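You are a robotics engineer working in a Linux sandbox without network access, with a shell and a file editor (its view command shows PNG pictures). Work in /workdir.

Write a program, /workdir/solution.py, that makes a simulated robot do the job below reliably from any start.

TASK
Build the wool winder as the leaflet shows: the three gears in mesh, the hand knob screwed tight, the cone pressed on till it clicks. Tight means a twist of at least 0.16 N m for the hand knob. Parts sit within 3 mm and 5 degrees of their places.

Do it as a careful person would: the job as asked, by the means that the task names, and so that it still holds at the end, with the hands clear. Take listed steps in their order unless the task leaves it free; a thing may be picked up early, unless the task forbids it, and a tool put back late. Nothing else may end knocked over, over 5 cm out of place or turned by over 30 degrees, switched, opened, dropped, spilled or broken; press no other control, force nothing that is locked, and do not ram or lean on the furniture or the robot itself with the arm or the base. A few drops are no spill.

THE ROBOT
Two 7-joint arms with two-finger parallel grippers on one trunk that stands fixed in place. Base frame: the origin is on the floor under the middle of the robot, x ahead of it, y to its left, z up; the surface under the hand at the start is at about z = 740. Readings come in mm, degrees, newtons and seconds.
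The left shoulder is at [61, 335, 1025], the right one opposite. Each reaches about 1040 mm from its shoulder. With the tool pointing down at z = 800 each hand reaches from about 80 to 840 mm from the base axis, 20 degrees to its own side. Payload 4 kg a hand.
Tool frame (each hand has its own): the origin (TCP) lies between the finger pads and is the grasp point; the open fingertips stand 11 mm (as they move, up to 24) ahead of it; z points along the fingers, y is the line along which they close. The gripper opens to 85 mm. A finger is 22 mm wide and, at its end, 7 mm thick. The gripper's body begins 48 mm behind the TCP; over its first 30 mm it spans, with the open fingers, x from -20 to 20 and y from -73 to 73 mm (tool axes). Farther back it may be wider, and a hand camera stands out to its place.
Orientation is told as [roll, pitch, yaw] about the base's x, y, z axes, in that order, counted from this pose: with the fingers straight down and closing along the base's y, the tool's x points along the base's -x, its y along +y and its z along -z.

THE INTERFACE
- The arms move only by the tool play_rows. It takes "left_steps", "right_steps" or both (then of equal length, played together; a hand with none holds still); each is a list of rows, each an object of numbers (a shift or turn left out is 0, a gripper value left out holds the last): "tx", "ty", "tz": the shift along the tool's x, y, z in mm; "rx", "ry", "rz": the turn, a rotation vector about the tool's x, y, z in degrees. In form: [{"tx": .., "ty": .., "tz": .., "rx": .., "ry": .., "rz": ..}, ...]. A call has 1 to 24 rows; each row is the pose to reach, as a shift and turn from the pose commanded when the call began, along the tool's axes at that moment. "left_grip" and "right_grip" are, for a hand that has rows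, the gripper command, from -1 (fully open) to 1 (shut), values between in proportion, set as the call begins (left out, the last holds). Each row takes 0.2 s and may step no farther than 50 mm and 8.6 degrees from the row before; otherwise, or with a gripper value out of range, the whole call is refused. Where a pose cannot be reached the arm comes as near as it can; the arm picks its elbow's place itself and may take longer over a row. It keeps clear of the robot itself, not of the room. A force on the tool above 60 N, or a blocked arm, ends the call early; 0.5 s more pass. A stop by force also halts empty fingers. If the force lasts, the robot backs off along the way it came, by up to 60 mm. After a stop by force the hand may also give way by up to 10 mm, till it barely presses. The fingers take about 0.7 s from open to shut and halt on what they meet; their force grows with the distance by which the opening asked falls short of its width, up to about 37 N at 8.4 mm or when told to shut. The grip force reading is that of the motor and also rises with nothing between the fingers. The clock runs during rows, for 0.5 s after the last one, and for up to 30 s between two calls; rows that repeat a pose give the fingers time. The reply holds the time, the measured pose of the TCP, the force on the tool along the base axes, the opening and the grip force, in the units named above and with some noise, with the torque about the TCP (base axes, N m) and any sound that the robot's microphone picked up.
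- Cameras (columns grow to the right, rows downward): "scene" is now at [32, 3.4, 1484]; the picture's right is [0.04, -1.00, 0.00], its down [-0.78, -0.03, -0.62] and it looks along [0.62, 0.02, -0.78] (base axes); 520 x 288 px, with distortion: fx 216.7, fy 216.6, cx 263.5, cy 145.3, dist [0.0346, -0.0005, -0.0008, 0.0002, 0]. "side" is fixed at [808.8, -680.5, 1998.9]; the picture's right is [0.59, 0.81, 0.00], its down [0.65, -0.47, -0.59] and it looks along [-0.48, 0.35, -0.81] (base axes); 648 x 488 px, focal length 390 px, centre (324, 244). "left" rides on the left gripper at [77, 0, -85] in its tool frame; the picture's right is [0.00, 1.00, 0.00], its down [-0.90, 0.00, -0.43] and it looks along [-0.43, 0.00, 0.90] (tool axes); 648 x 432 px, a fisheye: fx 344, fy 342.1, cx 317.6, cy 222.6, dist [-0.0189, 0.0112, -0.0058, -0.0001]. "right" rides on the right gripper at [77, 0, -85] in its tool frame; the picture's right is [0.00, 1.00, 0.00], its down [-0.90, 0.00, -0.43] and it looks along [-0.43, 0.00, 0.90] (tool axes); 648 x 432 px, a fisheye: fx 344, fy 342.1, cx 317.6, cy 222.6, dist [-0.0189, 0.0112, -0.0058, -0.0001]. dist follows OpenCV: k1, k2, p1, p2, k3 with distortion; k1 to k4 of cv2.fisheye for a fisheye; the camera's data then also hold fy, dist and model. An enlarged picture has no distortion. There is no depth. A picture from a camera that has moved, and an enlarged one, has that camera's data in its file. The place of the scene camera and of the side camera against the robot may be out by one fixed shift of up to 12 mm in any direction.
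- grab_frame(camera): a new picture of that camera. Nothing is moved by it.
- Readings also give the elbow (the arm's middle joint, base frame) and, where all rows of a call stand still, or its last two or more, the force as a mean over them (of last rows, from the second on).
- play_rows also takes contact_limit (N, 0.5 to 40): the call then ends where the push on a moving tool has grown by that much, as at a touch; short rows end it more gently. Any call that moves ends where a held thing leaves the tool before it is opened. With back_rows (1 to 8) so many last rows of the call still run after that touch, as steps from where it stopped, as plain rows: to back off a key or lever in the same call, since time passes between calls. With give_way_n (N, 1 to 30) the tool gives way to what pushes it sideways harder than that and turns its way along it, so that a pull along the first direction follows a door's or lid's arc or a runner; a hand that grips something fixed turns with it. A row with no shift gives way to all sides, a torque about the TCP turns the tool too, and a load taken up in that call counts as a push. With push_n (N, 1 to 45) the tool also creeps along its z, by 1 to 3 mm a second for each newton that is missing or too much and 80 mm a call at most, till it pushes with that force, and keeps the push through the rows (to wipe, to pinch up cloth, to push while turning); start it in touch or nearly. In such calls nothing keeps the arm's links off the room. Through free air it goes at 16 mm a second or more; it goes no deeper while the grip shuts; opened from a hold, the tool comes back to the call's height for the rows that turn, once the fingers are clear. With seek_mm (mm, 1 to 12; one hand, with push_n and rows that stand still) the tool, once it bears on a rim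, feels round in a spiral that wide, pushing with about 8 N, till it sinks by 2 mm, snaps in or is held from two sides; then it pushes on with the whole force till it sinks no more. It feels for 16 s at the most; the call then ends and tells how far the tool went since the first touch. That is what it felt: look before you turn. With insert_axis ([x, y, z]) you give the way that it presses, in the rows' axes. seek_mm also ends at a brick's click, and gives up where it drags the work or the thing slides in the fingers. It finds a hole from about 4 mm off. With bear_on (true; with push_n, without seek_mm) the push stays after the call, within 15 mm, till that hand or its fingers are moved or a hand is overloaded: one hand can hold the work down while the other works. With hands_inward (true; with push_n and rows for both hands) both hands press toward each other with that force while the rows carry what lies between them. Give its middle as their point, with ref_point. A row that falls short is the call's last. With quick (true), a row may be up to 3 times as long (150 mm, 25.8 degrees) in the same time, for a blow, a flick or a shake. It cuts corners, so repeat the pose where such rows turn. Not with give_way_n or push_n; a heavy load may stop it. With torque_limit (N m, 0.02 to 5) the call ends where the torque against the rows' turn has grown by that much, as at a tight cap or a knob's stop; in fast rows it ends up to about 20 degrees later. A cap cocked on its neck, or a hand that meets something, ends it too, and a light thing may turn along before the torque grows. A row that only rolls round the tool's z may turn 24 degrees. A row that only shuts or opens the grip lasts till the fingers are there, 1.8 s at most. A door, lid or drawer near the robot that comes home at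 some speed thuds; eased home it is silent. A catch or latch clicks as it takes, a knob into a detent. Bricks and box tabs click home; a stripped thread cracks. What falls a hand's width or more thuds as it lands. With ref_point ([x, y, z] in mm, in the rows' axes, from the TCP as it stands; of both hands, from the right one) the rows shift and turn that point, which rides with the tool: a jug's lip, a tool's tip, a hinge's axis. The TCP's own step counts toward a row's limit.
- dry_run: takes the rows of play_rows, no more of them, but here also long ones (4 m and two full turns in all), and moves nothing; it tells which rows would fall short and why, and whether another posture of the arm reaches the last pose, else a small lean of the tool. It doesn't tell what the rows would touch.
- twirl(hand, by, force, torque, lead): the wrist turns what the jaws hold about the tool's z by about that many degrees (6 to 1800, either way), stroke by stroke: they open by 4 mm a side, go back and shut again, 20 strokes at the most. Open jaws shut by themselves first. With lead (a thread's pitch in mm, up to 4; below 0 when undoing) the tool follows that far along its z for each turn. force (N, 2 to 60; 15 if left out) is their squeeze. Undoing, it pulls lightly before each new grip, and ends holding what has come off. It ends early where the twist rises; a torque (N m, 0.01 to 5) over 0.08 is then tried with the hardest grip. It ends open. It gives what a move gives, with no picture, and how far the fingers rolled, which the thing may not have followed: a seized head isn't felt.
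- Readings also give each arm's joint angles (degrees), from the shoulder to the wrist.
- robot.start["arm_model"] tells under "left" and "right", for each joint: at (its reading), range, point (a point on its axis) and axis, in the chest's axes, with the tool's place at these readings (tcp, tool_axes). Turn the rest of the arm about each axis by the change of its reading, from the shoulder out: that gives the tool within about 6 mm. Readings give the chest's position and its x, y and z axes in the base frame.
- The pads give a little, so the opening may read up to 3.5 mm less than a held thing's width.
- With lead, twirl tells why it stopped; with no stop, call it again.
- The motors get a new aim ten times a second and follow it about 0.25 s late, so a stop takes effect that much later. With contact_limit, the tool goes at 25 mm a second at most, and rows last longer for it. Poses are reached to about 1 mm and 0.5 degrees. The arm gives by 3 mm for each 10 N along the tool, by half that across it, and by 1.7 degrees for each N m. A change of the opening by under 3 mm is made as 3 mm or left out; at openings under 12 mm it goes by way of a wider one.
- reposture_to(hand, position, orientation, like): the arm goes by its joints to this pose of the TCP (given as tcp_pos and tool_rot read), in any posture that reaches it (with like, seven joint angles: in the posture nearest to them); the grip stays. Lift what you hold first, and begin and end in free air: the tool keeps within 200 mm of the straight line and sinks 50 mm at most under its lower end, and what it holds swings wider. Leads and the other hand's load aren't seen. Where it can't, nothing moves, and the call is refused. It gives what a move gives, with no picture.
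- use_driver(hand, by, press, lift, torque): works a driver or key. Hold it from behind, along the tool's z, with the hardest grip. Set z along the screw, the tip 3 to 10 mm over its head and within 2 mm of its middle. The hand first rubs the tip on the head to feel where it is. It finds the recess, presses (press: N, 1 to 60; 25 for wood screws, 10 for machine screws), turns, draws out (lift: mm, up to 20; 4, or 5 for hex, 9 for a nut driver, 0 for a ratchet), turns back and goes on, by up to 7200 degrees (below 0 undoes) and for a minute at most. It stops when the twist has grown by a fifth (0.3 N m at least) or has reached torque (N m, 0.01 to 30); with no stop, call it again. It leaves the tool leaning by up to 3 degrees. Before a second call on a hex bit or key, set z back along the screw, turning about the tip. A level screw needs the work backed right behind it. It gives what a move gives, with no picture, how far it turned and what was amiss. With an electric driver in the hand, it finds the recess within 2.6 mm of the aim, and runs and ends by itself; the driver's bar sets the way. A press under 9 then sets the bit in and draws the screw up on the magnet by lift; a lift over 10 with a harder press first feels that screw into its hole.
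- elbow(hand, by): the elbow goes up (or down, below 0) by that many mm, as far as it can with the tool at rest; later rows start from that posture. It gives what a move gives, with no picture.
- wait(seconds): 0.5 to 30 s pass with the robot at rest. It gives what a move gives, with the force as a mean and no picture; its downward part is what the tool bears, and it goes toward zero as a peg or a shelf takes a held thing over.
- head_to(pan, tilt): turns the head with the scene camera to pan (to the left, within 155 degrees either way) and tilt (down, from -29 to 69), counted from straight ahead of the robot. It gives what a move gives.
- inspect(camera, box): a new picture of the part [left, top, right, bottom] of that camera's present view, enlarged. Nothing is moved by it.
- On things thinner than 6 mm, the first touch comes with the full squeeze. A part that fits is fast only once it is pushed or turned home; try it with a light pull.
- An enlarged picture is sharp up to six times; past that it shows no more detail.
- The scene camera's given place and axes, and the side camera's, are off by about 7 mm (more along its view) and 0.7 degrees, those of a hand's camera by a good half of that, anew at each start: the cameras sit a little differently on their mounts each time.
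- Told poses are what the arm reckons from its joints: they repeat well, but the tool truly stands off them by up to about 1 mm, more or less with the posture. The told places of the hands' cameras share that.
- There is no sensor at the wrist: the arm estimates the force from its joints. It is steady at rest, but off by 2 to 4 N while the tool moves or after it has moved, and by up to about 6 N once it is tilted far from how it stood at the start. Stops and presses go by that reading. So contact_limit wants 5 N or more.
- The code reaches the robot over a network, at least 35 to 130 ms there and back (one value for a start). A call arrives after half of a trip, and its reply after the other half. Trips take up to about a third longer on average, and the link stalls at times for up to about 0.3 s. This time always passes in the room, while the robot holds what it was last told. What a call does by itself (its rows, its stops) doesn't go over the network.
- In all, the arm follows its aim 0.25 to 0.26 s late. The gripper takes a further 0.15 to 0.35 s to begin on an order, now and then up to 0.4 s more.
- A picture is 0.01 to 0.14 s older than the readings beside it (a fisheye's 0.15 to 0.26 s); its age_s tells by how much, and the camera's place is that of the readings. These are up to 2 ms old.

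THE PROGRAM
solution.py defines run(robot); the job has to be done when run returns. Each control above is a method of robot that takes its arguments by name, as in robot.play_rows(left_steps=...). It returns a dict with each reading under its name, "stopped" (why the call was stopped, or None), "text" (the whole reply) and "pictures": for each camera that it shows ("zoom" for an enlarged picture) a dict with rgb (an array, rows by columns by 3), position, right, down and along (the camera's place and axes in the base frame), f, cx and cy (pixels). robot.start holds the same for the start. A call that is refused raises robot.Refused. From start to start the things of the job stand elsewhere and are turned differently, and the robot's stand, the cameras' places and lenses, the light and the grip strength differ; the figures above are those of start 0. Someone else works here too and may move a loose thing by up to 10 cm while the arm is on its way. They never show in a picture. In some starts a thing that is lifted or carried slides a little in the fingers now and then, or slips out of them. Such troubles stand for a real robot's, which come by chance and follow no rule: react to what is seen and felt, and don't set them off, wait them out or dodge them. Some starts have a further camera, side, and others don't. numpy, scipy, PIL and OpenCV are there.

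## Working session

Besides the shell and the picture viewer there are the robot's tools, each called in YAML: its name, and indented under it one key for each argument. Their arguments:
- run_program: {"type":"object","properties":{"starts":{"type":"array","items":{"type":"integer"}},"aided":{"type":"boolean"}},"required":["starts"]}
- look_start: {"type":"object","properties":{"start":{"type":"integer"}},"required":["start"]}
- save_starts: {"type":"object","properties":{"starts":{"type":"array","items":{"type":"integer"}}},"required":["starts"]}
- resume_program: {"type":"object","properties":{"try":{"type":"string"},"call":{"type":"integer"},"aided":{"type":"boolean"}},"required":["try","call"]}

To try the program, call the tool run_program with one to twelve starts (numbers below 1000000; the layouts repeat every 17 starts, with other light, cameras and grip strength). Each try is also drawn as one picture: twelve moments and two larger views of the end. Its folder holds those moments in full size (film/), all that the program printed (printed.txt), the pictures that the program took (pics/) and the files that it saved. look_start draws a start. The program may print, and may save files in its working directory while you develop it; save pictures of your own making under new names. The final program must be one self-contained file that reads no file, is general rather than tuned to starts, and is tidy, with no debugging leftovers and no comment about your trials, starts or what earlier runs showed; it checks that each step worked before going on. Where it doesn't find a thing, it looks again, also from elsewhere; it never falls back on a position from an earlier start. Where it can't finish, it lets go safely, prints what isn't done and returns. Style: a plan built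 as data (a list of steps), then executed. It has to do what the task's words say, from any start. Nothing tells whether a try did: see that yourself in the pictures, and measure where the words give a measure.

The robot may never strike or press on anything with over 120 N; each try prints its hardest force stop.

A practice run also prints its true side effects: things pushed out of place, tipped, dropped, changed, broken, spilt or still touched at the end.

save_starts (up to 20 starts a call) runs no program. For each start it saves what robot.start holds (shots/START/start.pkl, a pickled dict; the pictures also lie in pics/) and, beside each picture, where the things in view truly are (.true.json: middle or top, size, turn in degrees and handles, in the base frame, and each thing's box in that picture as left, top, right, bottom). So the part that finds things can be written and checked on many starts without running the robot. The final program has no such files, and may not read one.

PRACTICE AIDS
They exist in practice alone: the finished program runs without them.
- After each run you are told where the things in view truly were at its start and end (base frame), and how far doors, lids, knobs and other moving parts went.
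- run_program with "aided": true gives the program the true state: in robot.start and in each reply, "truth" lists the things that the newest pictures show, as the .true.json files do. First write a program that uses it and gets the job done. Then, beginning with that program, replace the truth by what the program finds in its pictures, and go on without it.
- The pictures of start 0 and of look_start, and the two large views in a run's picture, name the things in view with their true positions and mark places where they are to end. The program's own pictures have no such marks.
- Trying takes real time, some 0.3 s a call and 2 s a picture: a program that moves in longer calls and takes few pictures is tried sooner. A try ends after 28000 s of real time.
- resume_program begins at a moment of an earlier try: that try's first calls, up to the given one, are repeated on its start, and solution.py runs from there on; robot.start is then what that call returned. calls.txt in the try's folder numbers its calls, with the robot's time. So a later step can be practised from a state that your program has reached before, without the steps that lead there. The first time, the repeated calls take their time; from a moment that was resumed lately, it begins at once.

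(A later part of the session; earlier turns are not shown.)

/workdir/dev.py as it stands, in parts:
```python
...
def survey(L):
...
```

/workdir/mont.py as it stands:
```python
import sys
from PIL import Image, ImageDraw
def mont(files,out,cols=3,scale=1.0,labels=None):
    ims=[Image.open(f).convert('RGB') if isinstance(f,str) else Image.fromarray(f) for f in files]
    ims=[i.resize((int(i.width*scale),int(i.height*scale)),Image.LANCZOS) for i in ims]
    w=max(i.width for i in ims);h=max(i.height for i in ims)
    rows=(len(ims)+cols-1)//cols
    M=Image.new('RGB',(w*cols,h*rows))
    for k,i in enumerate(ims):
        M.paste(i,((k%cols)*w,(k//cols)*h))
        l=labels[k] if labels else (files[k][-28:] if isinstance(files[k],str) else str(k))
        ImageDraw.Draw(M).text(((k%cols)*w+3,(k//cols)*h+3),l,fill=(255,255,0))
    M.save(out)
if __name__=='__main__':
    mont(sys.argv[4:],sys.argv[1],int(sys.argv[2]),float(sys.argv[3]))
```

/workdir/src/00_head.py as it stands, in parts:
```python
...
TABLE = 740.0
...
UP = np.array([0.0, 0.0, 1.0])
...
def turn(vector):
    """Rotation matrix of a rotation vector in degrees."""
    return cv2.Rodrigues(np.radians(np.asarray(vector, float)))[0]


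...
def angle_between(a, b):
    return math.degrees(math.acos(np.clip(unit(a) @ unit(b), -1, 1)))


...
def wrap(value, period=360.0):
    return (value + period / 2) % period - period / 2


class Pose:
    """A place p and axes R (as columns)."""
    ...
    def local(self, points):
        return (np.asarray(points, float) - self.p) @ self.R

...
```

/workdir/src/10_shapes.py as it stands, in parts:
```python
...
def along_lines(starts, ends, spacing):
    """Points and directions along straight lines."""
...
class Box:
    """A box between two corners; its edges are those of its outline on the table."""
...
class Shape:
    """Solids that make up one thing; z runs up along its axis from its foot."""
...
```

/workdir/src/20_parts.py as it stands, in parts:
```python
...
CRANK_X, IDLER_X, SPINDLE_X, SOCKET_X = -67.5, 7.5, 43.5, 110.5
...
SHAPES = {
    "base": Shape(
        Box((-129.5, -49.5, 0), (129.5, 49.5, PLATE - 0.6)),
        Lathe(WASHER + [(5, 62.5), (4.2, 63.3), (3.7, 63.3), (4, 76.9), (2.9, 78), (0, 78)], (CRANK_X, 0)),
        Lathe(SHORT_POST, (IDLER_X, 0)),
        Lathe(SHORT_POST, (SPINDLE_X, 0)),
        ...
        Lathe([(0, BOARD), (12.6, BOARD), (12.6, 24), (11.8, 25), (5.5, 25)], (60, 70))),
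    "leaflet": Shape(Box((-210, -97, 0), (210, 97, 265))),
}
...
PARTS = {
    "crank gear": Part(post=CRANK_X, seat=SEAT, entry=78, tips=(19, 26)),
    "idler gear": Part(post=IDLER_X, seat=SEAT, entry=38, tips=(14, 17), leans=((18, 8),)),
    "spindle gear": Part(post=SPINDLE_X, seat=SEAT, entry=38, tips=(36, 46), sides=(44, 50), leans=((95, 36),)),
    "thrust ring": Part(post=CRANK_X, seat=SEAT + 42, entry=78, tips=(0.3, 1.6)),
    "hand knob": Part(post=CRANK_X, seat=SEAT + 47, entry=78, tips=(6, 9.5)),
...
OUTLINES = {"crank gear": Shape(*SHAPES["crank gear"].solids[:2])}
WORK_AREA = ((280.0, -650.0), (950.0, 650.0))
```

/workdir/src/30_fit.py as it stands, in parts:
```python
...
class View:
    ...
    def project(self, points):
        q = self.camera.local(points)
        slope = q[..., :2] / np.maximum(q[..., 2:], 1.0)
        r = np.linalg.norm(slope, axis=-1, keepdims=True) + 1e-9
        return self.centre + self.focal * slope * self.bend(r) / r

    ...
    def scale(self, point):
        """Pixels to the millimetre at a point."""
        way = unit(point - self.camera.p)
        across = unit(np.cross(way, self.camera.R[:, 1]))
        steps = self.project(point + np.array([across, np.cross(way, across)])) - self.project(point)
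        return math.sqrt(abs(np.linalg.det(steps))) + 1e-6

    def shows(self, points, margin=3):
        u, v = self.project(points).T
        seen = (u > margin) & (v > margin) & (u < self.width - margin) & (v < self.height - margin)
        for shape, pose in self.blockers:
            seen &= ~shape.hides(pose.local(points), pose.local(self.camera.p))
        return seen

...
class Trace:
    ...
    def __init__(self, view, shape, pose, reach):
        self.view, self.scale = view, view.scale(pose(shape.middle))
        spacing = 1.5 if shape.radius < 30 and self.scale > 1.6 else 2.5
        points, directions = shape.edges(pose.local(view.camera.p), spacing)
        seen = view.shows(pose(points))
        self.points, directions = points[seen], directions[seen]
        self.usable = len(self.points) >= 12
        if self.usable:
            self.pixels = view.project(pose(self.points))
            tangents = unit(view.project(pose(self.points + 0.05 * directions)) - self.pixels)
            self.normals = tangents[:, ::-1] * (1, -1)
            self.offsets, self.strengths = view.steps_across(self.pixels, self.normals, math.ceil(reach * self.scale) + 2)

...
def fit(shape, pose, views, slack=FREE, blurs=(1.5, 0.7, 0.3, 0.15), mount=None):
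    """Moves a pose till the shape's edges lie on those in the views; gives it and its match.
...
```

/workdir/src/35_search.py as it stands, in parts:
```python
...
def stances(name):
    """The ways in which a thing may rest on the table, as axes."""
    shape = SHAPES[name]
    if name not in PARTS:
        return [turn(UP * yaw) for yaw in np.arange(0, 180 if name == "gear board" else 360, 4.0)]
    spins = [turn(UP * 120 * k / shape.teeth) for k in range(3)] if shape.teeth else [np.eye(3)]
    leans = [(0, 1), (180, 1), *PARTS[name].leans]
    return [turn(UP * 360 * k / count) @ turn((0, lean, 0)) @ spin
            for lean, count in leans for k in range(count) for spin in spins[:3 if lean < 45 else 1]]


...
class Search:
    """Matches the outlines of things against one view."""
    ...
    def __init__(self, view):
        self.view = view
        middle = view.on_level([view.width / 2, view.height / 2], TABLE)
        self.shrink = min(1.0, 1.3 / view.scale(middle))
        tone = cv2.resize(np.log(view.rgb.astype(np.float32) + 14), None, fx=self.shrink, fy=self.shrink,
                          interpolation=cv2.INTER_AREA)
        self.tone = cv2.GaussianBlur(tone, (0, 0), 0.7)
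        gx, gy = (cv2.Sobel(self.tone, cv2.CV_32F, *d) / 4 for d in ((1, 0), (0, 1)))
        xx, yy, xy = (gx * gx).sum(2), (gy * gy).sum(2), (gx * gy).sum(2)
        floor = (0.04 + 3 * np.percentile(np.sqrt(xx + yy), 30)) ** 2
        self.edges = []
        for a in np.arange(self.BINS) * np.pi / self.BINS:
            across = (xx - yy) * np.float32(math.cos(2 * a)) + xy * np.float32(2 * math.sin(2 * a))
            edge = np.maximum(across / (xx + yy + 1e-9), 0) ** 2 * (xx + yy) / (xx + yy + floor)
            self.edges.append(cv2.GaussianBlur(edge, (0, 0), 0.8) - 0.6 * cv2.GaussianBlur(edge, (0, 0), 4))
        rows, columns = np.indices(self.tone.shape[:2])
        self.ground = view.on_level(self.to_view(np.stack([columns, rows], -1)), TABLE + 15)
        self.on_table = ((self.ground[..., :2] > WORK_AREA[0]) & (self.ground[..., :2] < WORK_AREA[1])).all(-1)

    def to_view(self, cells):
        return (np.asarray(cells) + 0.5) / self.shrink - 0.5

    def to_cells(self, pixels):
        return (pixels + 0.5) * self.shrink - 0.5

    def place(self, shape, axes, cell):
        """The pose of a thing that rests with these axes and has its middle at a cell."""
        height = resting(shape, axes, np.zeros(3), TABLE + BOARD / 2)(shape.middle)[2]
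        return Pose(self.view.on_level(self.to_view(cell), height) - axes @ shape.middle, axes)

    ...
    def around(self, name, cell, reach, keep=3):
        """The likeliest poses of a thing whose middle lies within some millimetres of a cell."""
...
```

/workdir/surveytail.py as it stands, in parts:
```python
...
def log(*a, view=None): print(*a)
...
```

View /workdir/v/a.png

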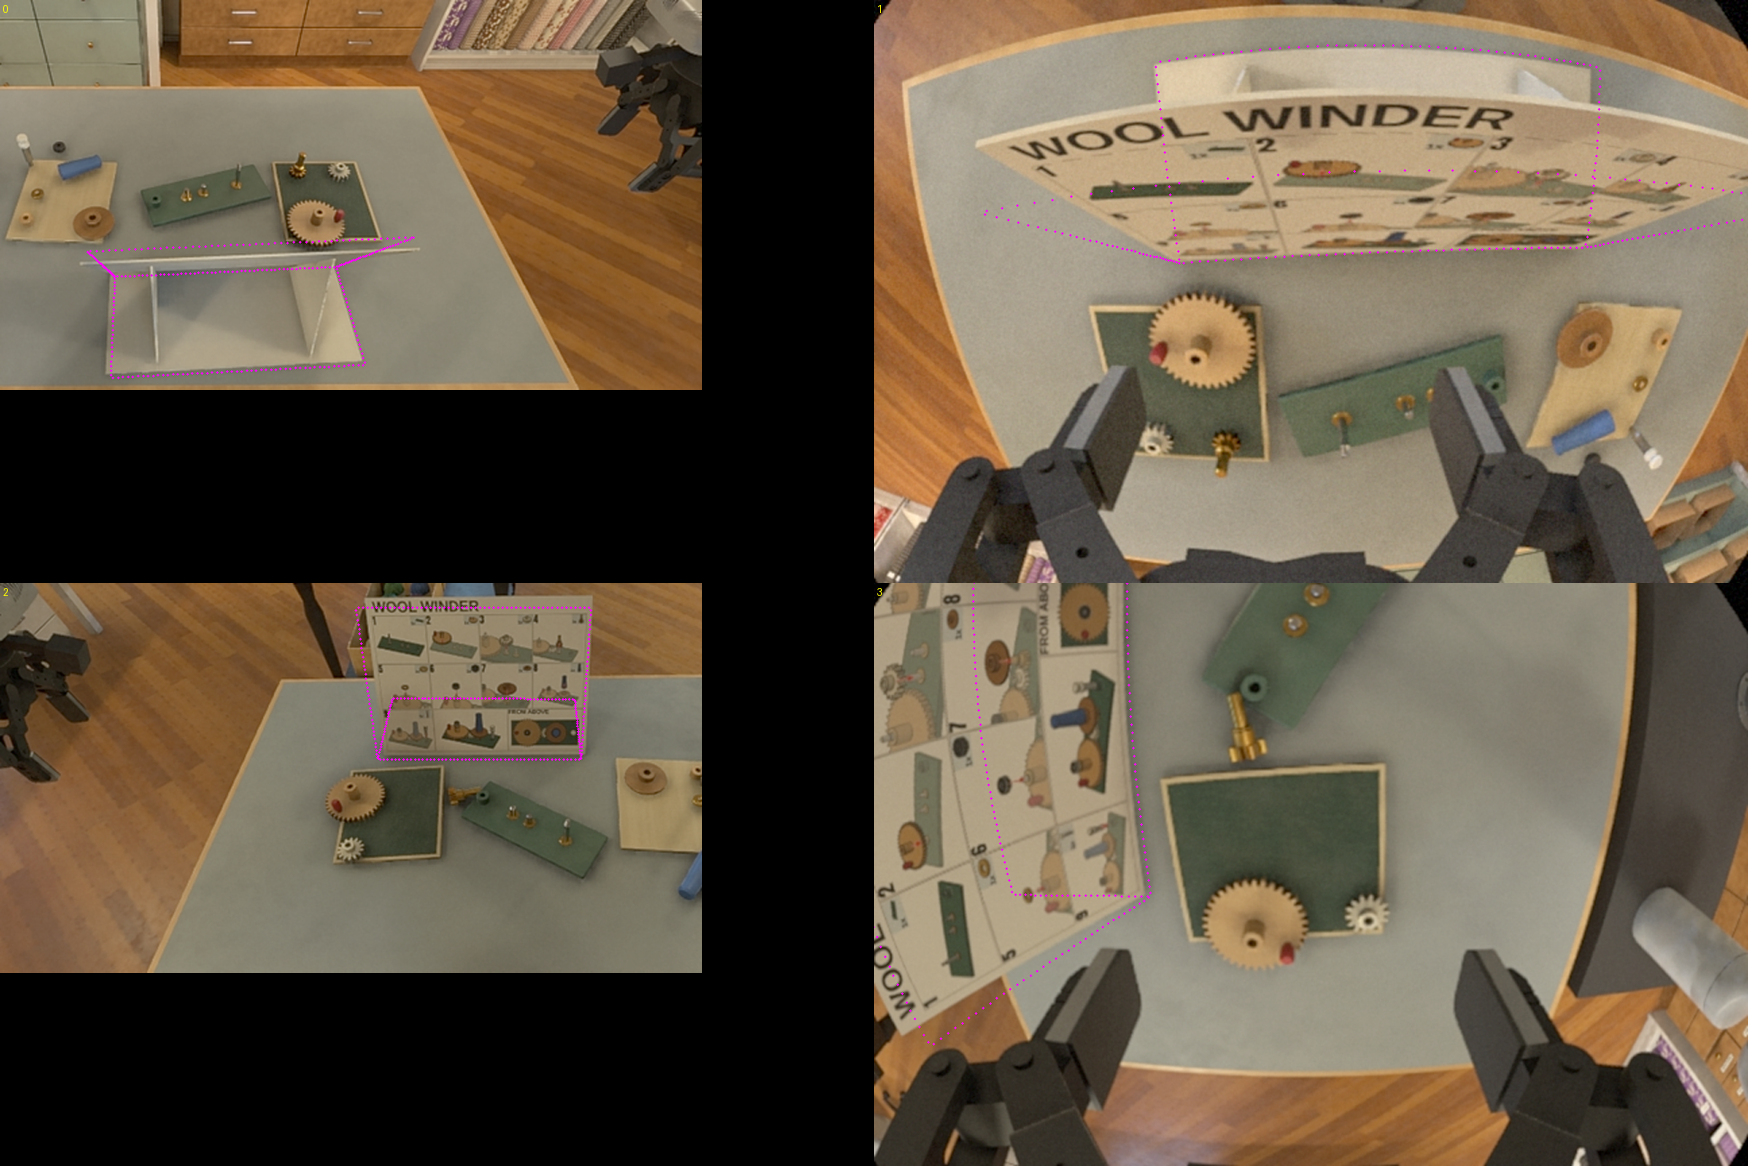

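```bash
cd /workdir && cat > t.py <<'EOF'
from dev import *
import collections
S=collections.defaultdict(list); POSES={}
def feats(v):
    t=cv2.GaussianBlur(np.log(v.rgb.astype(np.float32)+6),(0,0),0.8)
    g=np.stack(np.meshgrid(np.arange(330,800,12.),np.arange(-500,500,12.),[TABLE]),-1).reshape(-1,3); g=g[v.shows(g)]
    u,w=np.round(v.project(g)).astype(int).T
    f=np.stack([t[...,0]-t[...,1],t[...,2]-t[...,1],t[...,1]],-1)
    x=f[w,u]; m=np.median(x,0)
    for _ in range(5):
        k=np.exp(-.5*(((x-m)/(.04,.05,.2))**2).sum(1)); m=k@x/k.sum()
    return f-m,m,x-m
for L in range(17):
    V,T=survey(L)
    for c,v in V.items():
        if c=='scene': continue
        F,m,x=feats(v); S['table'].append(x[np.abs(x/(.1,.12,.6)).max(1)<1][::10])
        if L<4: print(L,c,m)
        se=Search(v)
        def take(k,P):
            P=P[v.shows(P)]
            if len(P): u,w=np.round(v.project(P)).astype(int).T; S[k].append(F[w,u])
        for n,t in T.items():
            pose=Pose((*t['centre'][:2],t['foot_top_z'][0]),turn(UP*t['yaw']))
            if n=='leaflet':
                a=np.random.rand(300,2); take(n,pose(np.c_[(a[:,0]-.5)*390,-90+140*a[:,1],10+243*a[:,1]])); continue
            if n not in PARTS:
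                h=(115,35) if n=='base' else (75,90)
                a=np.random.rand(200,2)*2-1; take(n,pose(np.c_[a*h,np.full(200,10)])); continue
            cen=np.array(t['centre'])
            if not v.shows(cen[None],25)[0] or v.scale(cen)<0.3 or (c[0]!='z' and angle_between(v.camera.p-cen,UP)>42): continue
            sc,p=se.around(n,np.round(se.to_cells(v.project(cen))).astype(int),14)[0]
            sh=SHAPES[n]; q=v.project(p(sh.cloud)); M=np.zeros(F.shape[:2],np.uint8)
            for u,w in np.round(q).astype(int): cv2.circle(M,(u,w),1,1,-1)
            M=cv2.erode(M,np.ones((5,5) if c[0]!='z' else (3,3),np.uint8)); x=F[M>0]
            if len(x): S[n].append(x[np.random.randint(len(x),size=100)])
pickle.dump(dict(S),open('colours.pkl','wb'))
for k,l in S.items():
    x=np.vstack(l); med=np.array([np.median(a,0) for a in l])
    print('%-13s'%k,len(l),'med',np.median(x,0),'q16',np.percentile(x,16,0),'q84',np.percentile(x,84,0),'between',med.std(0))
EOF
time python3 t.py
```

```text
0 zoom0 [ 0.   -0.16  4.68]
0 zoom1 [ 0.01 -0.17  4.63]
0 left [ 0.   -0.13  5.12]
0 right [ 0.01 -0.18  4.93]
0 sleft [ 0.03 -0.18  4.95]
0 sright [ 0.03 -0.17  5.01]
1 zoom0 [ 0.02 -0.16  4.7 ]
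1 zoom1 [ 0.02 -0.17  4.66]
1 left [-0.   -0.15  4.9 ]
1 right [ 0.02 -0.18  4.89]
1 sleft [-0.   -0.12  5.  ]
1 sright [-0.01 -0.11  5.01]
2 zoom0 [-0.03 -0.14  4.57]
2 zoom1 [-0.03 -0.15  4.55]
2 left [-0.02 -0.15  4.89]
2 right [ 0.   -0.17  4.72]
2 sleft [ 0.01 -0.16  4.84]
2 sright [ 0.02 -0.16  4.81]
3 zoom0 [ 0.03 -0.17  4.72]
3 zoom1 [ 0.03 -0.17  4.69]
3 left [-0.   -0.17  5.06]
3 right [ 0.   -0.2   4.94]
3 sleft [ 0.02 -0.15  4.86]
3 sright [ 0.01 -0.17  4.78]
table         102 med [ 0. -0. -0.] q16 [-0.01 -0.03 -0.16] q84 [0.02 0.03 0.11] between [0.   0.   0.02]
base          100 med [-0.16 -0.14 -0.48] q16 [-0.2  -0.18 -0.6 ] q84 [-0.07 -0.11 -0.37] between [0.03 0.02 0.09]
crank gear    42 med [ 0.29 -0.38 -0.09] q16 [ 0.24 -0.46 -0.74] q84 [ 0.34 -0.32  0.1 ] between [0.02 0.03 0.11]
idler gear    48 med [ 0.08 -0.14 -0.04] q16 [ 0.04 -0.24 -0.71] q84 [ 0.11 -0.09  0.25] between [0.01 0.03 0.17]
spindle gear  63 med [ 0.29 -0.7  -0.73] q16 [ 0.09 -1.02 -1.12] q84 [ 0.4  -0.25 -0.36] between [0.08 0.23 0.18]
parts board   85 med [ 0.16 -0.28  0.09] q16 [ 0.13 -0.38 -0.35] q84 [ 0.3  -0.23  0.23] between [0.01 0.02 0.11]
gear board    84 med [-0.08 -0.16 -0.69] q16 [-0.14 -0.38 -0.86] q84 [ 0.27 -0.12 -0.25] between [0.06 0.04 0.13]
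thrust ring   59 med [ 0.31 -0.74 -0.29] q16 [ 0.25 -0.86 -0.5 ] q84 [ 0.35 -0.55  0.05] between [0.04 0.13 0.24]
platter       64 med [ 0.37 -0.45 -0.38] q16 [ 0.32 -0.53 -0.55] q84 [ 0.4  -0.36 -0.24] between [0.03 0.05 0.09]
yarn guide    45 med [ 0.06 -0.06  0.06] q16 [ 0.03 -0.27 -0.33] q84 [0.15 0.01 0.48] between [0.04 0.07 0.24]
hand knob     58 med [ 0.06 -0.03 -0.93] q16 [ 0.03 -0.1  -1.15] q84 [ 0.09  0.02 -0.75] between [0.02 0.05 0.1 ]
winding cone  65 med [-0.24  0.4  -0.38] q16 [-0.29  0.31 -0.67] q84 [-0.14  0.46 -0.23] between [0.05 0.05 0.13]
leaflet       48 med [ 0.1  -0.13  0.  ] q16 [ 0.04 -0.26 -0.54] q84 [ 0.17 -0.09  0.19] between [0.02 0.03 0.15]
real	0m24.229s
user	0m24.196s
sys	0m0.216s
```

```bash
cd /workdir && python3 - <<'EOF'
p='src/10_shapes.py'; s=open(p).read()
s+='''class Easel:
    """A board that leans back, along y, on a flat foot."""

    def __init__(self, half_width, half_depth, height, lean):
        self.half_width, self.half_depth, self.height = half_width, half_depth, height
        self.slope = math.tan(math.radians(lean))
        self.middle, self.size = UP * height / 2, math.hypot(half_width, half_depth, height / 2)
        across, up = (a.ravel() for a in np.meshgrid(np.linspace(-1, 1, 85), np.linspace(0, 1, 60)))
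        face = self.face(across, up)
        back = face[:, 1].max() * up + half_depth * (1 - up)
        self.cloud = np.vstack([face, np.c_[face[:, 0], back, face[:, 2]]])

    def face(self, across, up):
        """Points of the board; its width runs from -1 to 1 and its height from 0 to 1."""
        across, up = (a.ravel() for a in np.broadcast_arrays(across, up))
        return np.c_[across * self.half_width, up * self.height * self.slope - self.half_depth, up * self.height]

    def hides(self, points, eye):
        normal, corner = np.array([0.0, -1.0, self.slope]), self.face(0.0, 0.0)[0]
        share = (corner - points) @ normal / ((eye - points) @ normal + 1e-9)
        x, _, z = (points + share[:, None] * (eye - points)).T
        return (share > 0.005) & (share < 1) & (np.abs(x) < self.half_width) & (z > 0) & (z < self.height)

    def edges(self, eye, spacing, coarse=False):
        board = self.face([-1, 1, 1, -1], [0, 0, 1, 1])
        foot = np.array([(-1, -1, 0), (-1, 1, 0), (1, 1, 0), (1, -1, 0)]) * (self.half_width, self.half_depth, 0)
        points, directions = along_lines([*board, *foot[:3]], [*np.roll(board, 1, 0), *foot[1:]], spacing * 5)
        seen = ~self.hides(points, eye)
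        return points[seen], directions[seen]


'''
open(p,'w').write(s)
p='src/20_parts.py'; s=open(p).read()
s=s.replace('"leaflet": Shape(Box((-210, -97, 0), (210, 97, 265))),','"leaflet": Easel(210, 96, 265, lean=30),')
s=s.replace("WORK_AREA = ((280.0, -650.0), (950.0, 650.0))\n","")
s=s.rstrip('\n')+'\n'
open(p,'w').write(s)
p='src/30_fit.py'; s=open(p).read()
s=s.replace("1.5 if shape.radius < 30 and","1.5 if shape.size < 50 and")
open(p,'w').write(s)
p='src/35_search.py'; s=open(p).read()
old=s[s.index("        rows, columns = np.indices"):s.index("    def to_view")]
s=s.replace(old,"\n")
old=s[s.index("    if name not in PARTS:"):s.index("    spins =")]
s=s.replace(old,"")
open(p,'w').write(s)
EOF
cat > src/38_survey.py <<'EOF'


# ---------------------------------------------------------------- surveying the table by colour

# Log red/green, log blue/green and log green, each against the table top's: the mean and the spread.
PAINTS = {
    "table": ((0.0, 0.0, -0.1), (0.022, 0.035, 0.22)),
    "green": ((-0.15, -0.14, -0.6), (0.05, 0.05, 0.22)),
    "wood": ((0.16, -0.27, 0.1), (0.03, 0.05, 0.2)),
    "tan": ((0.29, -0.38, 0.0), (0.04, 0.06, 0.17)),
    "brown": ((0.37, -0.46, -0.38), (0.045, 0.07, 0.16)),
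    "brass": ((0.32, -0.8, -0.55), (0.08, 0.18, 0.4)),
    "cream": ((0.09, -0.12, 0.08), (0.03, 0.04, 0.22)),
    "white": ((0.04, -0.03, 0.48), (0.04, 0.05, 0.17)),
    "black": ((0.06, -0.03, -0.98), (0.04, 0.06, 0.22)),
    "blue": ((-0.25, 0.41, -0.38), (0.08, 0.1, 0.3)),
    "red": ((0.8, -0.1, -0.9), (0.2, 0.15, 0.35)),
}
# For each part: its paints, the radius of the patch that they make, and the heights where that may be.
PATCHES = {
    "crank gear": (("tan",), 46, (20,)),
    "idler gear": (("cream", "white"), 18, (22,)),
    "spindle gear": (("brass",), 15, (20,)),
    "thrust ring": (("brass",), 12, (18, 6)),
    "hand knob": (("black",), 13, (18,)),
    "platter": (("brown",), 37, (15,)),
    "winding cone": (("blue",), 20, (24, 55)),
    "yarn guide": (("white", "cream"), 10, (14, 84)),
}


def grid(half_x, half_y, z, step):
    ticks = [np.linspace(-half, half, round(2 * half / step) + 1) for half in (half_x, half_y)]
    return np.stack(np.meshgrid(*ticks, [z]), -1).reshape(-1, 3)


def border(half_x, half_y, z, step):
    corners = np.array([(1, 1, 1), (-1, 1, 1), (-1, -1, 1), (1, -1, 1)]) * (half_x, half_y, z)
    return along_lines(corners, np.roll(corners, 1, 0), step)[0]


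def dots(places, z):
    return np.vstack([grid(6, 6, z, 6) + (x, y, 0) for x, y in places])


# For each big thing: paints, points where they are to be seen, and what that counts for.
PATTERNS = {
    "leaflet": [
        (("cream", "wood"), SHAPES["leaflet"].face(np.linspace(-0.94, 0.94, 8)[:, None], np.linspace(0.04, 0.96, 5)), 1.0),
        (("cream", "wood"), grid(195, 60, 4, 65) + (0, 20, 0), 0.3),
        (("cream", "wood"), SHAPES["leaflet"].face([[-1.1], [1.1]], np.linspace(0.04, 0.96, 5)), -0.3),
        (("table",), grid(195, 0, 4, 50) - (0, 112, 0), 0.3)],
    "base": [
        (("green",), grid(122, 42, 14, 21), 1.0),
        (("green",), border(140, 60, 4, 24), -0.7),
        (("brass", "tan", "brown"), dots([(CRANK_X, 0), (IDLER_X, 0), (SPINDLE_X, 0)], 16), 0.15)],
    "gear board": [
        (("green",), grid(82, 97, 8, 24), 0.7),
        (("wood", "cream", "tan"), border(92, 107, 8, 16), 0.6),
        (("green",), border(104, 119, 4, 24), -0.5)],
    "parts board": [
        (("wood",), grid(88, 103, 8, 24), 1.0),
        (("wood",), border(104, 119, 4, 24), -0.7),
        (("brass", "tan", "brown"), dots([(55, 0), (60, 70)], 18), 0.15)],
}


class Survey:
    """Wide views, and charts of where each paint shows in them."""

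    CELL = 4.0
    PLACES = np.stack(np.meshgrid(np.arange(200.0, 1100, CELL), np.arange(-800.0, 800, CELL), [TABLE], indexing="ij"), -1)[:, :, 0]

    def __init__(self, views):
        self.views = views
        self.shares = [self.paints_of(view) for view in views]
        self.layers = {}

    def paints_of(self, view):
        """For each pixel: the share of each paint in it, and last whether it shows the room at all."""
        tone = cv2.GaussianBlur(np.log(view.rgb.astype(np.float32) + 6), (0, 0), 0.7)
        tint = np.stack([tone[..., 0] - tone[..., 1], tone[..., 2] - tone[..., 1], tone[..., 1]], -1)
        clear = np.ones(tint.shape[:2], np.uint8)
        for shape, pose in view.blockers:
            points = pose(shape.cloud)
            for (u, v), distance in zip(view.project(points), np.linalg.norm(points - view.camera.p, axis=1)):
                cv2.circle(clear, (int(u), int(v)), math.ceil(5 * view.focal[0] / distance), 0, -1)
        pixels = view.project(grid(230, 480, TABLE, 12) + (560, 0, 0)).astype(np.float32)[None]
        samples = cv2.remap(tint, pixels, None, cv2.INTER_NEAREST)[cv2.remap(clear, pixels, None, cv2.INTER_NEAREST) > 0]
        table = np.array([0.0, -0.15, np.median(samples[:, 2]) if len(samples) else 4.8])
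        for spread in (2.5, 2.0, 1.5, 1.0, 1.0, 1.0):
            weights = np.exp(-0.5 * np.sum(((samples - table) / (0.04, 0.05, 0.25) / spread) ** 2, 1))
            table = (weights @ samples + table) / (weights.sum() + 1)
        odds = np.stack([(1 + np.sum(((tint - np.float32(table + mean)) / np.float32(spread)) ** 2, -1) / 8) ** -5.5
                         for mean, spread in PAINTS.values()], -1)
        shares = odds / (odds.sum(-1, keepdims=True) + 0.004)
        return np.dstack([shares * clear[..., None], clear]).astype(np.float32)

    def chart(self, paints, height):
        """How much of these paints shows at a height above each place."""
        if height not in self.layers:
            points, total = self.PLACES + UP * height, 0
            for view, shares in zip(self.views, self.shares):
                seen = cv2.remap(shares, view.project(points).astype(np.float32), None, cv2.INTER_LINEAR)
                ahead = view.camera.local(points)[..., 2] > 0.4 * np.linalg.norm(points - view.camera.p, axis=-1)
                total = total + seen * np.float32(ahead * view.focal[0] / np.linalg.norm(points - view.camera.p, axis=-1))[..., None]
            self.layers[height] = total / (total[..., -1:] + 0.02)
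        return sum(self.layers[height][..., list(PAINTS).index(paint)] for paint in paints)

    @cached_property
    def table(self):
        """Which places lie on the table top."""
        bare = cv2.morphologyEx(np.uint8(self.chart(("table",), 0) > 0.5), cv2.MORPH_OPEN, np.ones((9, 9), np.uint8))
        top = np.zeros_like(bare)
        if bare.any():
            cv2.fillConvexPoly(top, cv2.convexHull(cv2.findNonZero(bare)), 1)
        return top

    def sweep(self, name):
        """The pose on the table in which a big thing's pattern fits best, and its score."""
        pad, best = 75, (-math.inf, None)
        terms = []
        for paints, points, weight in PATTERNS[name]:
            charts = {z: np.pad(self.chart(paints, z) * (weight / len(points)), pad) for z in set(points[:, 2])}
            terms += [(charts[point[2]], point) for point in points]
        rows, columns = self.PLACES.shape[:2]
        stride = 3 if name == "leaflet" else 1
        for yaw in np.arange(0, 360, 4.0):
            axes = turn(UP * yaw)
            cells = np.round(np.array([point for _, point in terms]) @ axes.T / self.CELL).astype(int) + pad
            score = sum(chart[i:i + rows:stride, j:j + columns:stride] for (chart, _), (i, j, _) in zip(terms, cells))
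            if score.max() > best[0]:
                best = (float(score.max()), Pose(self.PLACES[::stride, ::stride].reshape(-1, 3)[score.argmax()], axes))
        return best[::-1]

    def spots(self, name, count):
        """The points where a part's colour stands out most, each with its score."""
        paints, radius, heights = PATCHES[name]
        found = []
        for height in heights:
            chart = self.chart(paints, height)
            patch, around = (cv2.GaussianBlur(chart, (0, 0), k * radius / self.CELL) for k in (0.5, 1.3))
            score = (patch - around) * self.table
            peaks = (score == cv2.dilate(score, np.ones((9, 9)))) & (score > 0.03)
            found += zip(score[peaks], self.PLACES[peaks] + UP * height)
        kept = []
        for score, point in sorted(found, key=lambda f: -f[0]):
            if all(np.linalg.norm((point - other)[:2]) > 25 for _, other in kept):
                kept.append((score, point))
        return kept[:count]
EOF
cat > t.py <<'EOF'
from dev import *
import sys
ims=[]
for L in range(17):
    V,T=survey(L); t0=time.time()
    use=[V[k] for k in sys.argv[1].split(',')]
    S=Survey(use); out=[]
    lp,sc=S.sweep('leaflet'); 
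    lf,m=fit(SHAPES['leaflet'],lp,use,(15,15,.01,.001,.001,4),(12,8,5,3))
    def err(n,p): 
        t=T.get(n); return '%s'%(np.round(np.r_[p.p[:2]-t['centre'][:2],wrap(p.yaw-t['yaw'],180 if n=='gear board' else 360)]).astype(int).tolist() if t else np.round(np.r_[p.p[:2],p.yaw]).tolist())
    out.append('leaf %.2f %s %s %.2f'%(sc,err('leaflet',lp),err('leaflet',lf),m))
    for v in use: v.blockers=v.blockers+[(SHAPES['leaflet'],lf)]
    S=Survey(use)
    for n in ('base','gear board','parts board'):
        p,sc=S.sweep(n); out.append('%s %.2f %s'%(n[:4],sc,err(n,p)))
    print(L,' | '.join(out),'%.1fs'%(time.time()-t0)); out=[]
    for n in PARTS:
        sp=S.spots(n,8); d=[np.linalg.norm((p-T[n]['centre'])[:2]) for _,p in sp]
        k=next((i for i,x in enumerate(d) if x<42),None)
        out.append('%s:%s'%(n.split()[-1 if 'gear' not in n else 0], 'MISS' if k is None else '%d(%.2f,%.0f)'%(k,sp[k][0],d[k])))
    print('    ',' '.join(out))
    if L in (4,10):
        ims.append(np.uint8(255*np.clip(np.stack([S.chart(('brass','tan','brown','wood'),15),S.chart(('green','cream','white'),15),S.chart(('blue','black','white'),15)],-1)+.15*S.table[...,None],0,1))[::-1,::-1])
mont(ims,'v/a.png',2,2)
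EOF
python3 t.py zoom0,zoom1,left,right,sleft,sright
```

```text
0 leaf 1.10 [920.0, -8.0, -88.0] [921.0, -20.0, -88.0] 0.32 | base 0.92 [1, -1, -1] | gear 0.79 [4, -1, 2] | part 0.73 [-1, -5, 0] 2.6s
     crank:0(0.32,14) idler:0(0.41,5) spindle:1(0.37,11) ring:1(0.36,8) knob:0(0.44,1) platter:0(0.32,13) cone:0(0.47,27) guide:0(0.36,8)
1 leaf 1.03 [-21, 21, 1] [2, 15, 1] 0.30 | base 0.84 [-2, 2, 2] | gear 0.78 [-7, -2, -1] | part 0.63 [-7, 6, 1] 2.5s
     crank:0(0.32,22) idler:1(0.37,8) spindle:0(0.31,6) ring:0(0.37,1) knob:0(0.24,9) platter:0(0.32,24) cone:0(0.40,28) guide:5(0.28,0)
2 leaf 1.12 [8, -5, -1] [16, -7, 2] 0.19 | base 0.88 [4, -2, -1] | gear 0.70 [3, -2, 2] | part 0.70 [0, -3, 2] 2.4s
     crank:0(0.31,18) idler:0(0.42,6) spindle:0(0.39,7) ring:0(0.38,0) knob:0(0.46,3) platter:0(0.31,5) cone:0(0.45,33) guide:MISS
3 leaf 1.04 [896.0, -92.0, -96.0] [916.0, -93.0, -94.0] 0.18 | base 0.76 [-8, -4, 1] | gear 0.69 [-7, 9, 0] | part 0.71 [-8, -3, -2] 2.5s
     crank:0(0.35,25) idler:1(0.32,5) spindle:0(0.39,4) ring:1(0.36,9) knob:0(0.37,5) platter:0(0.32,6) cone:0(0.41,28) guide:3(0.35,33)
4 leaf 1.05 [908.0, -44.0, -88.0] [914.0, -56.0, -89.0] 0.08 | base 0.85 [0, 0, 2] | gear 0.89 [4, 1, 0] | part 0.69 [0, 1, -2] 2.4s
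     crank:0(0.34,25) idler:0(0.44,4) spindle:0(0.41,15) ring:2(0.38,0) knob:0(0.37,10) platter:0(0.32,9) cone:0(0.48,30) guide:0(0.45,2)
5 leaf 1.02 [920.0, 40.0, -88.0] [938.0, 39.0, -90.0] 0.32 | base 0.84 [-1, -1, 3] | gear 0.71 [-1, -4, -2] | part 0.71 [-2, -1, 1] 2.4s
     crank:0(0.30,12) idler:0(0.39,9) spindle:0(0.41,2) ring:1(0.34,4) knob:0(0.36,4) platter:0(0.27,9) cone:0(0.47,30) guide:MISS
6 leaf 1.25 [-4, 4, 0] [2, 0, 0] 0.39 | base 0.95 [1, -2, 2] | gear 0.80 [2, -2, 0] | part 0.83 [-4, 1, -2] 2.5s
     crank:0(0.28,16) idler:1(0.32,2) spindle:2(0.38,8) ring:1(0.44,6) knob:0(0.40,4) platter:0(0.30,12) cone:0(0.48,31) guide:1(0.37,9)
7 leaf 1.08 [-21, -1, -2] [5, 4, 0] 0.29 | base 0.92 [-4, 0, -1] | gear 0.80 [1, 0, 0] | part 0.81 [-2, -3, -2] 2.6s
     crank:0(0.29,20) idler:1(0.41,3) spindle:0(0.44,2) ring:4(0.36,6) knob:0(0.40,7) platter:0(0.33,9) cone:0(0.47,33) guide:6(0.31,21)
8 leaf 1.24 [5, -7, 2] [4, -7, 1] 0.38 | base 0.87 [3, -3, -2] | gear 0.68 [0, 1, 2] | part 0.78 [1, -3, 1] 2.5s
     crank:0(0.35,16) idler:0(0.38,5) spindle:1(0.39,3) ring:0(0.44,4) knob:0(0.49,3) platter:0(0.31,7) cone:0(0.49,30) guide:0(0.41,3)
9 leaf 1.16 [860.0, 112.0, -92.0] [866.0, 115.0, -94.0] 0.27 | base 0.86 [-4, 3, 1] | gear 0.75 [2, 2, 2] | part 0.79 [-2, -1, 0] 2.3s
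     crank:0(0.34,18) idler:1(0.34,4) spindle:1(0.37,4) ring:0(0.39,4) knob:0(0.38,6) platter:0(0.28,9) cone:0(0.47,23) guide:0(0.41,3)
10 leaf 0.91 [-4, 8, 3] [6, 5, 0] 0.31 | base 0.80 [-4, 3, 1] | gear 0.67 [4, 1, -2] | part 0.70 [-3, 4, 1] 2.6s
     crank:0(0.43,13) idler:0(0.40,6) spindle:0(0.36,2) ring:2(0.29,2) knob:0(0.41,10) platter:0(0.23,7) cone:0(0.43,24) guide:1(0.36,5)
11 leaf 1.21 [848.0, 148.0, -84.0] [845.0, 137.0, -83.0] 0.42 | base 0.92 [1, 1, -1] | gear 0.77 [0, -2, 1] | part 0.84 [-3, -1, 2] 2.6s
     crank:0(0.37,23) idler:1(0.38,8) spindle:2(0.42,4) ring:0(0.47,5) knob:0(0.45,1) platter:0(0.31,9) cone:0(0.49,23) guide:0(0.44,6)
12 leaf 1.23 [11, 7, -2] [11, -8, 1] 0.38 | base 0.83 [2, -6, -3] | gear 0.80 [6, -6, -2] | part 0.80 [-5, -3, -2] 2.5s
     crank:0(0.38,28) idler:0(0.37,9) spindle:0(0.40,9) ring:1(0.37,4) knob:0(0.34,6) platter:0(0.31,11) cone:0(0.48,29) guide:2(0.39,5)
13 leaf 1.12 [908.0, -116.0, -96.0] [908.0, -128.0, -97.0] 0.46 | base 0.84 [-5, -1, 2] | gear 0.74 [3, -1, 2] | part 0.64 [-2, 0, -1] 2.5s
     crank:0(0.33,18) idler:0(0.39,7) spindle:0(0.40,4) ring:1(0.36,2) knob:0(0.33,2) platter:0(0.30,13) cone:0(0.38,3) guide:4(0.35,4)
14 leaf 1.13 [8, -11, -1] [17, -13, 0] 0.29 | base 0.83 [1, 0, 2] | gear 0.76 [0, -2, 1] | part 0.77 [-2, -3, 2] 2.6s
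     crank:0(0.31,23) idler:0(0.41,5) spindle:0(0.35,8) ring:0(0.36,4) knob:0(0.39,6) platter:0(0.35,11) cone:0(0.41,30) guide:MISS
15 leaf 1.27 [836.0, 16.0, -80.0] [855.0, 7.0, -82.0] 0.45 | base 0.87 [1, -5, 0] | gear 0.85 [-4, -7, -2] | part 0.77 [2, 3, -1] 2.5s
     crank:0(0.37,24) idler:0(0.35,11) spindle:1(0.43,1) ring:0(0.45,2) knob:0(0.46,7) platter:0(0.31,6) cone:0(0.49,25) guide:0(0.40,2)
16 leaf 1.06 [956.0, 112.0, -88.0] [970.0, 117.0, -83.0] 0.08 | base 0.85 [2, 5, -2] | gear 0.58 [2, 0, -1] | part 0.65 [-5, 3, -2] 2.3s
     crank:0(0.29,18) idler:0(0.42,5) spindle:0(0.42,1) ring:3(0.33,4) knob:0(0.44,4) platter:0(0.19,21) cone:0(0.41,6) guide:MISS
```

```bash
cd /workdir && cat > t2.py <<'EOF'
from dev import *
ims=[];lab=[]
PAL=np.array([(90,90,90),(0,120,0),(230,210,120),(255,150,50),(130,60,20),(255,255,0),(255,170,200),(255,255,255),(0,0,0),(0,0,255),(255,0,0)])
for L in (2,5,14,16,7,1):
    V,T=survey(L); c=np.array(T['yarn guide']['centre'])
    for k in ('zoom1','right','sright'):
        v=V[k]; S=Survey([v]); u,w=v.project(c); r=int(70*v.scale(c))
        f=lambda im: cv2.resize(cv2.getRectSubPix(im,(2*r,2*r),(u,w)),(200,200),interpolation=cv2.INTER_CUBIC)
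        sh=S.shares[0][...,:-1]
        ims+= [f(v.rgb),f(np.uint8(np.clip(sh@PAL+(1-sh.sum(-1,keepdims=True))*np.array([0,255,255]),0,255)))]; lab+=[f'{L} {k}','']
mont(ims,'v/a.png',6,1,lab)
EOF
python3 t2.py
```

```text
(no output)
```

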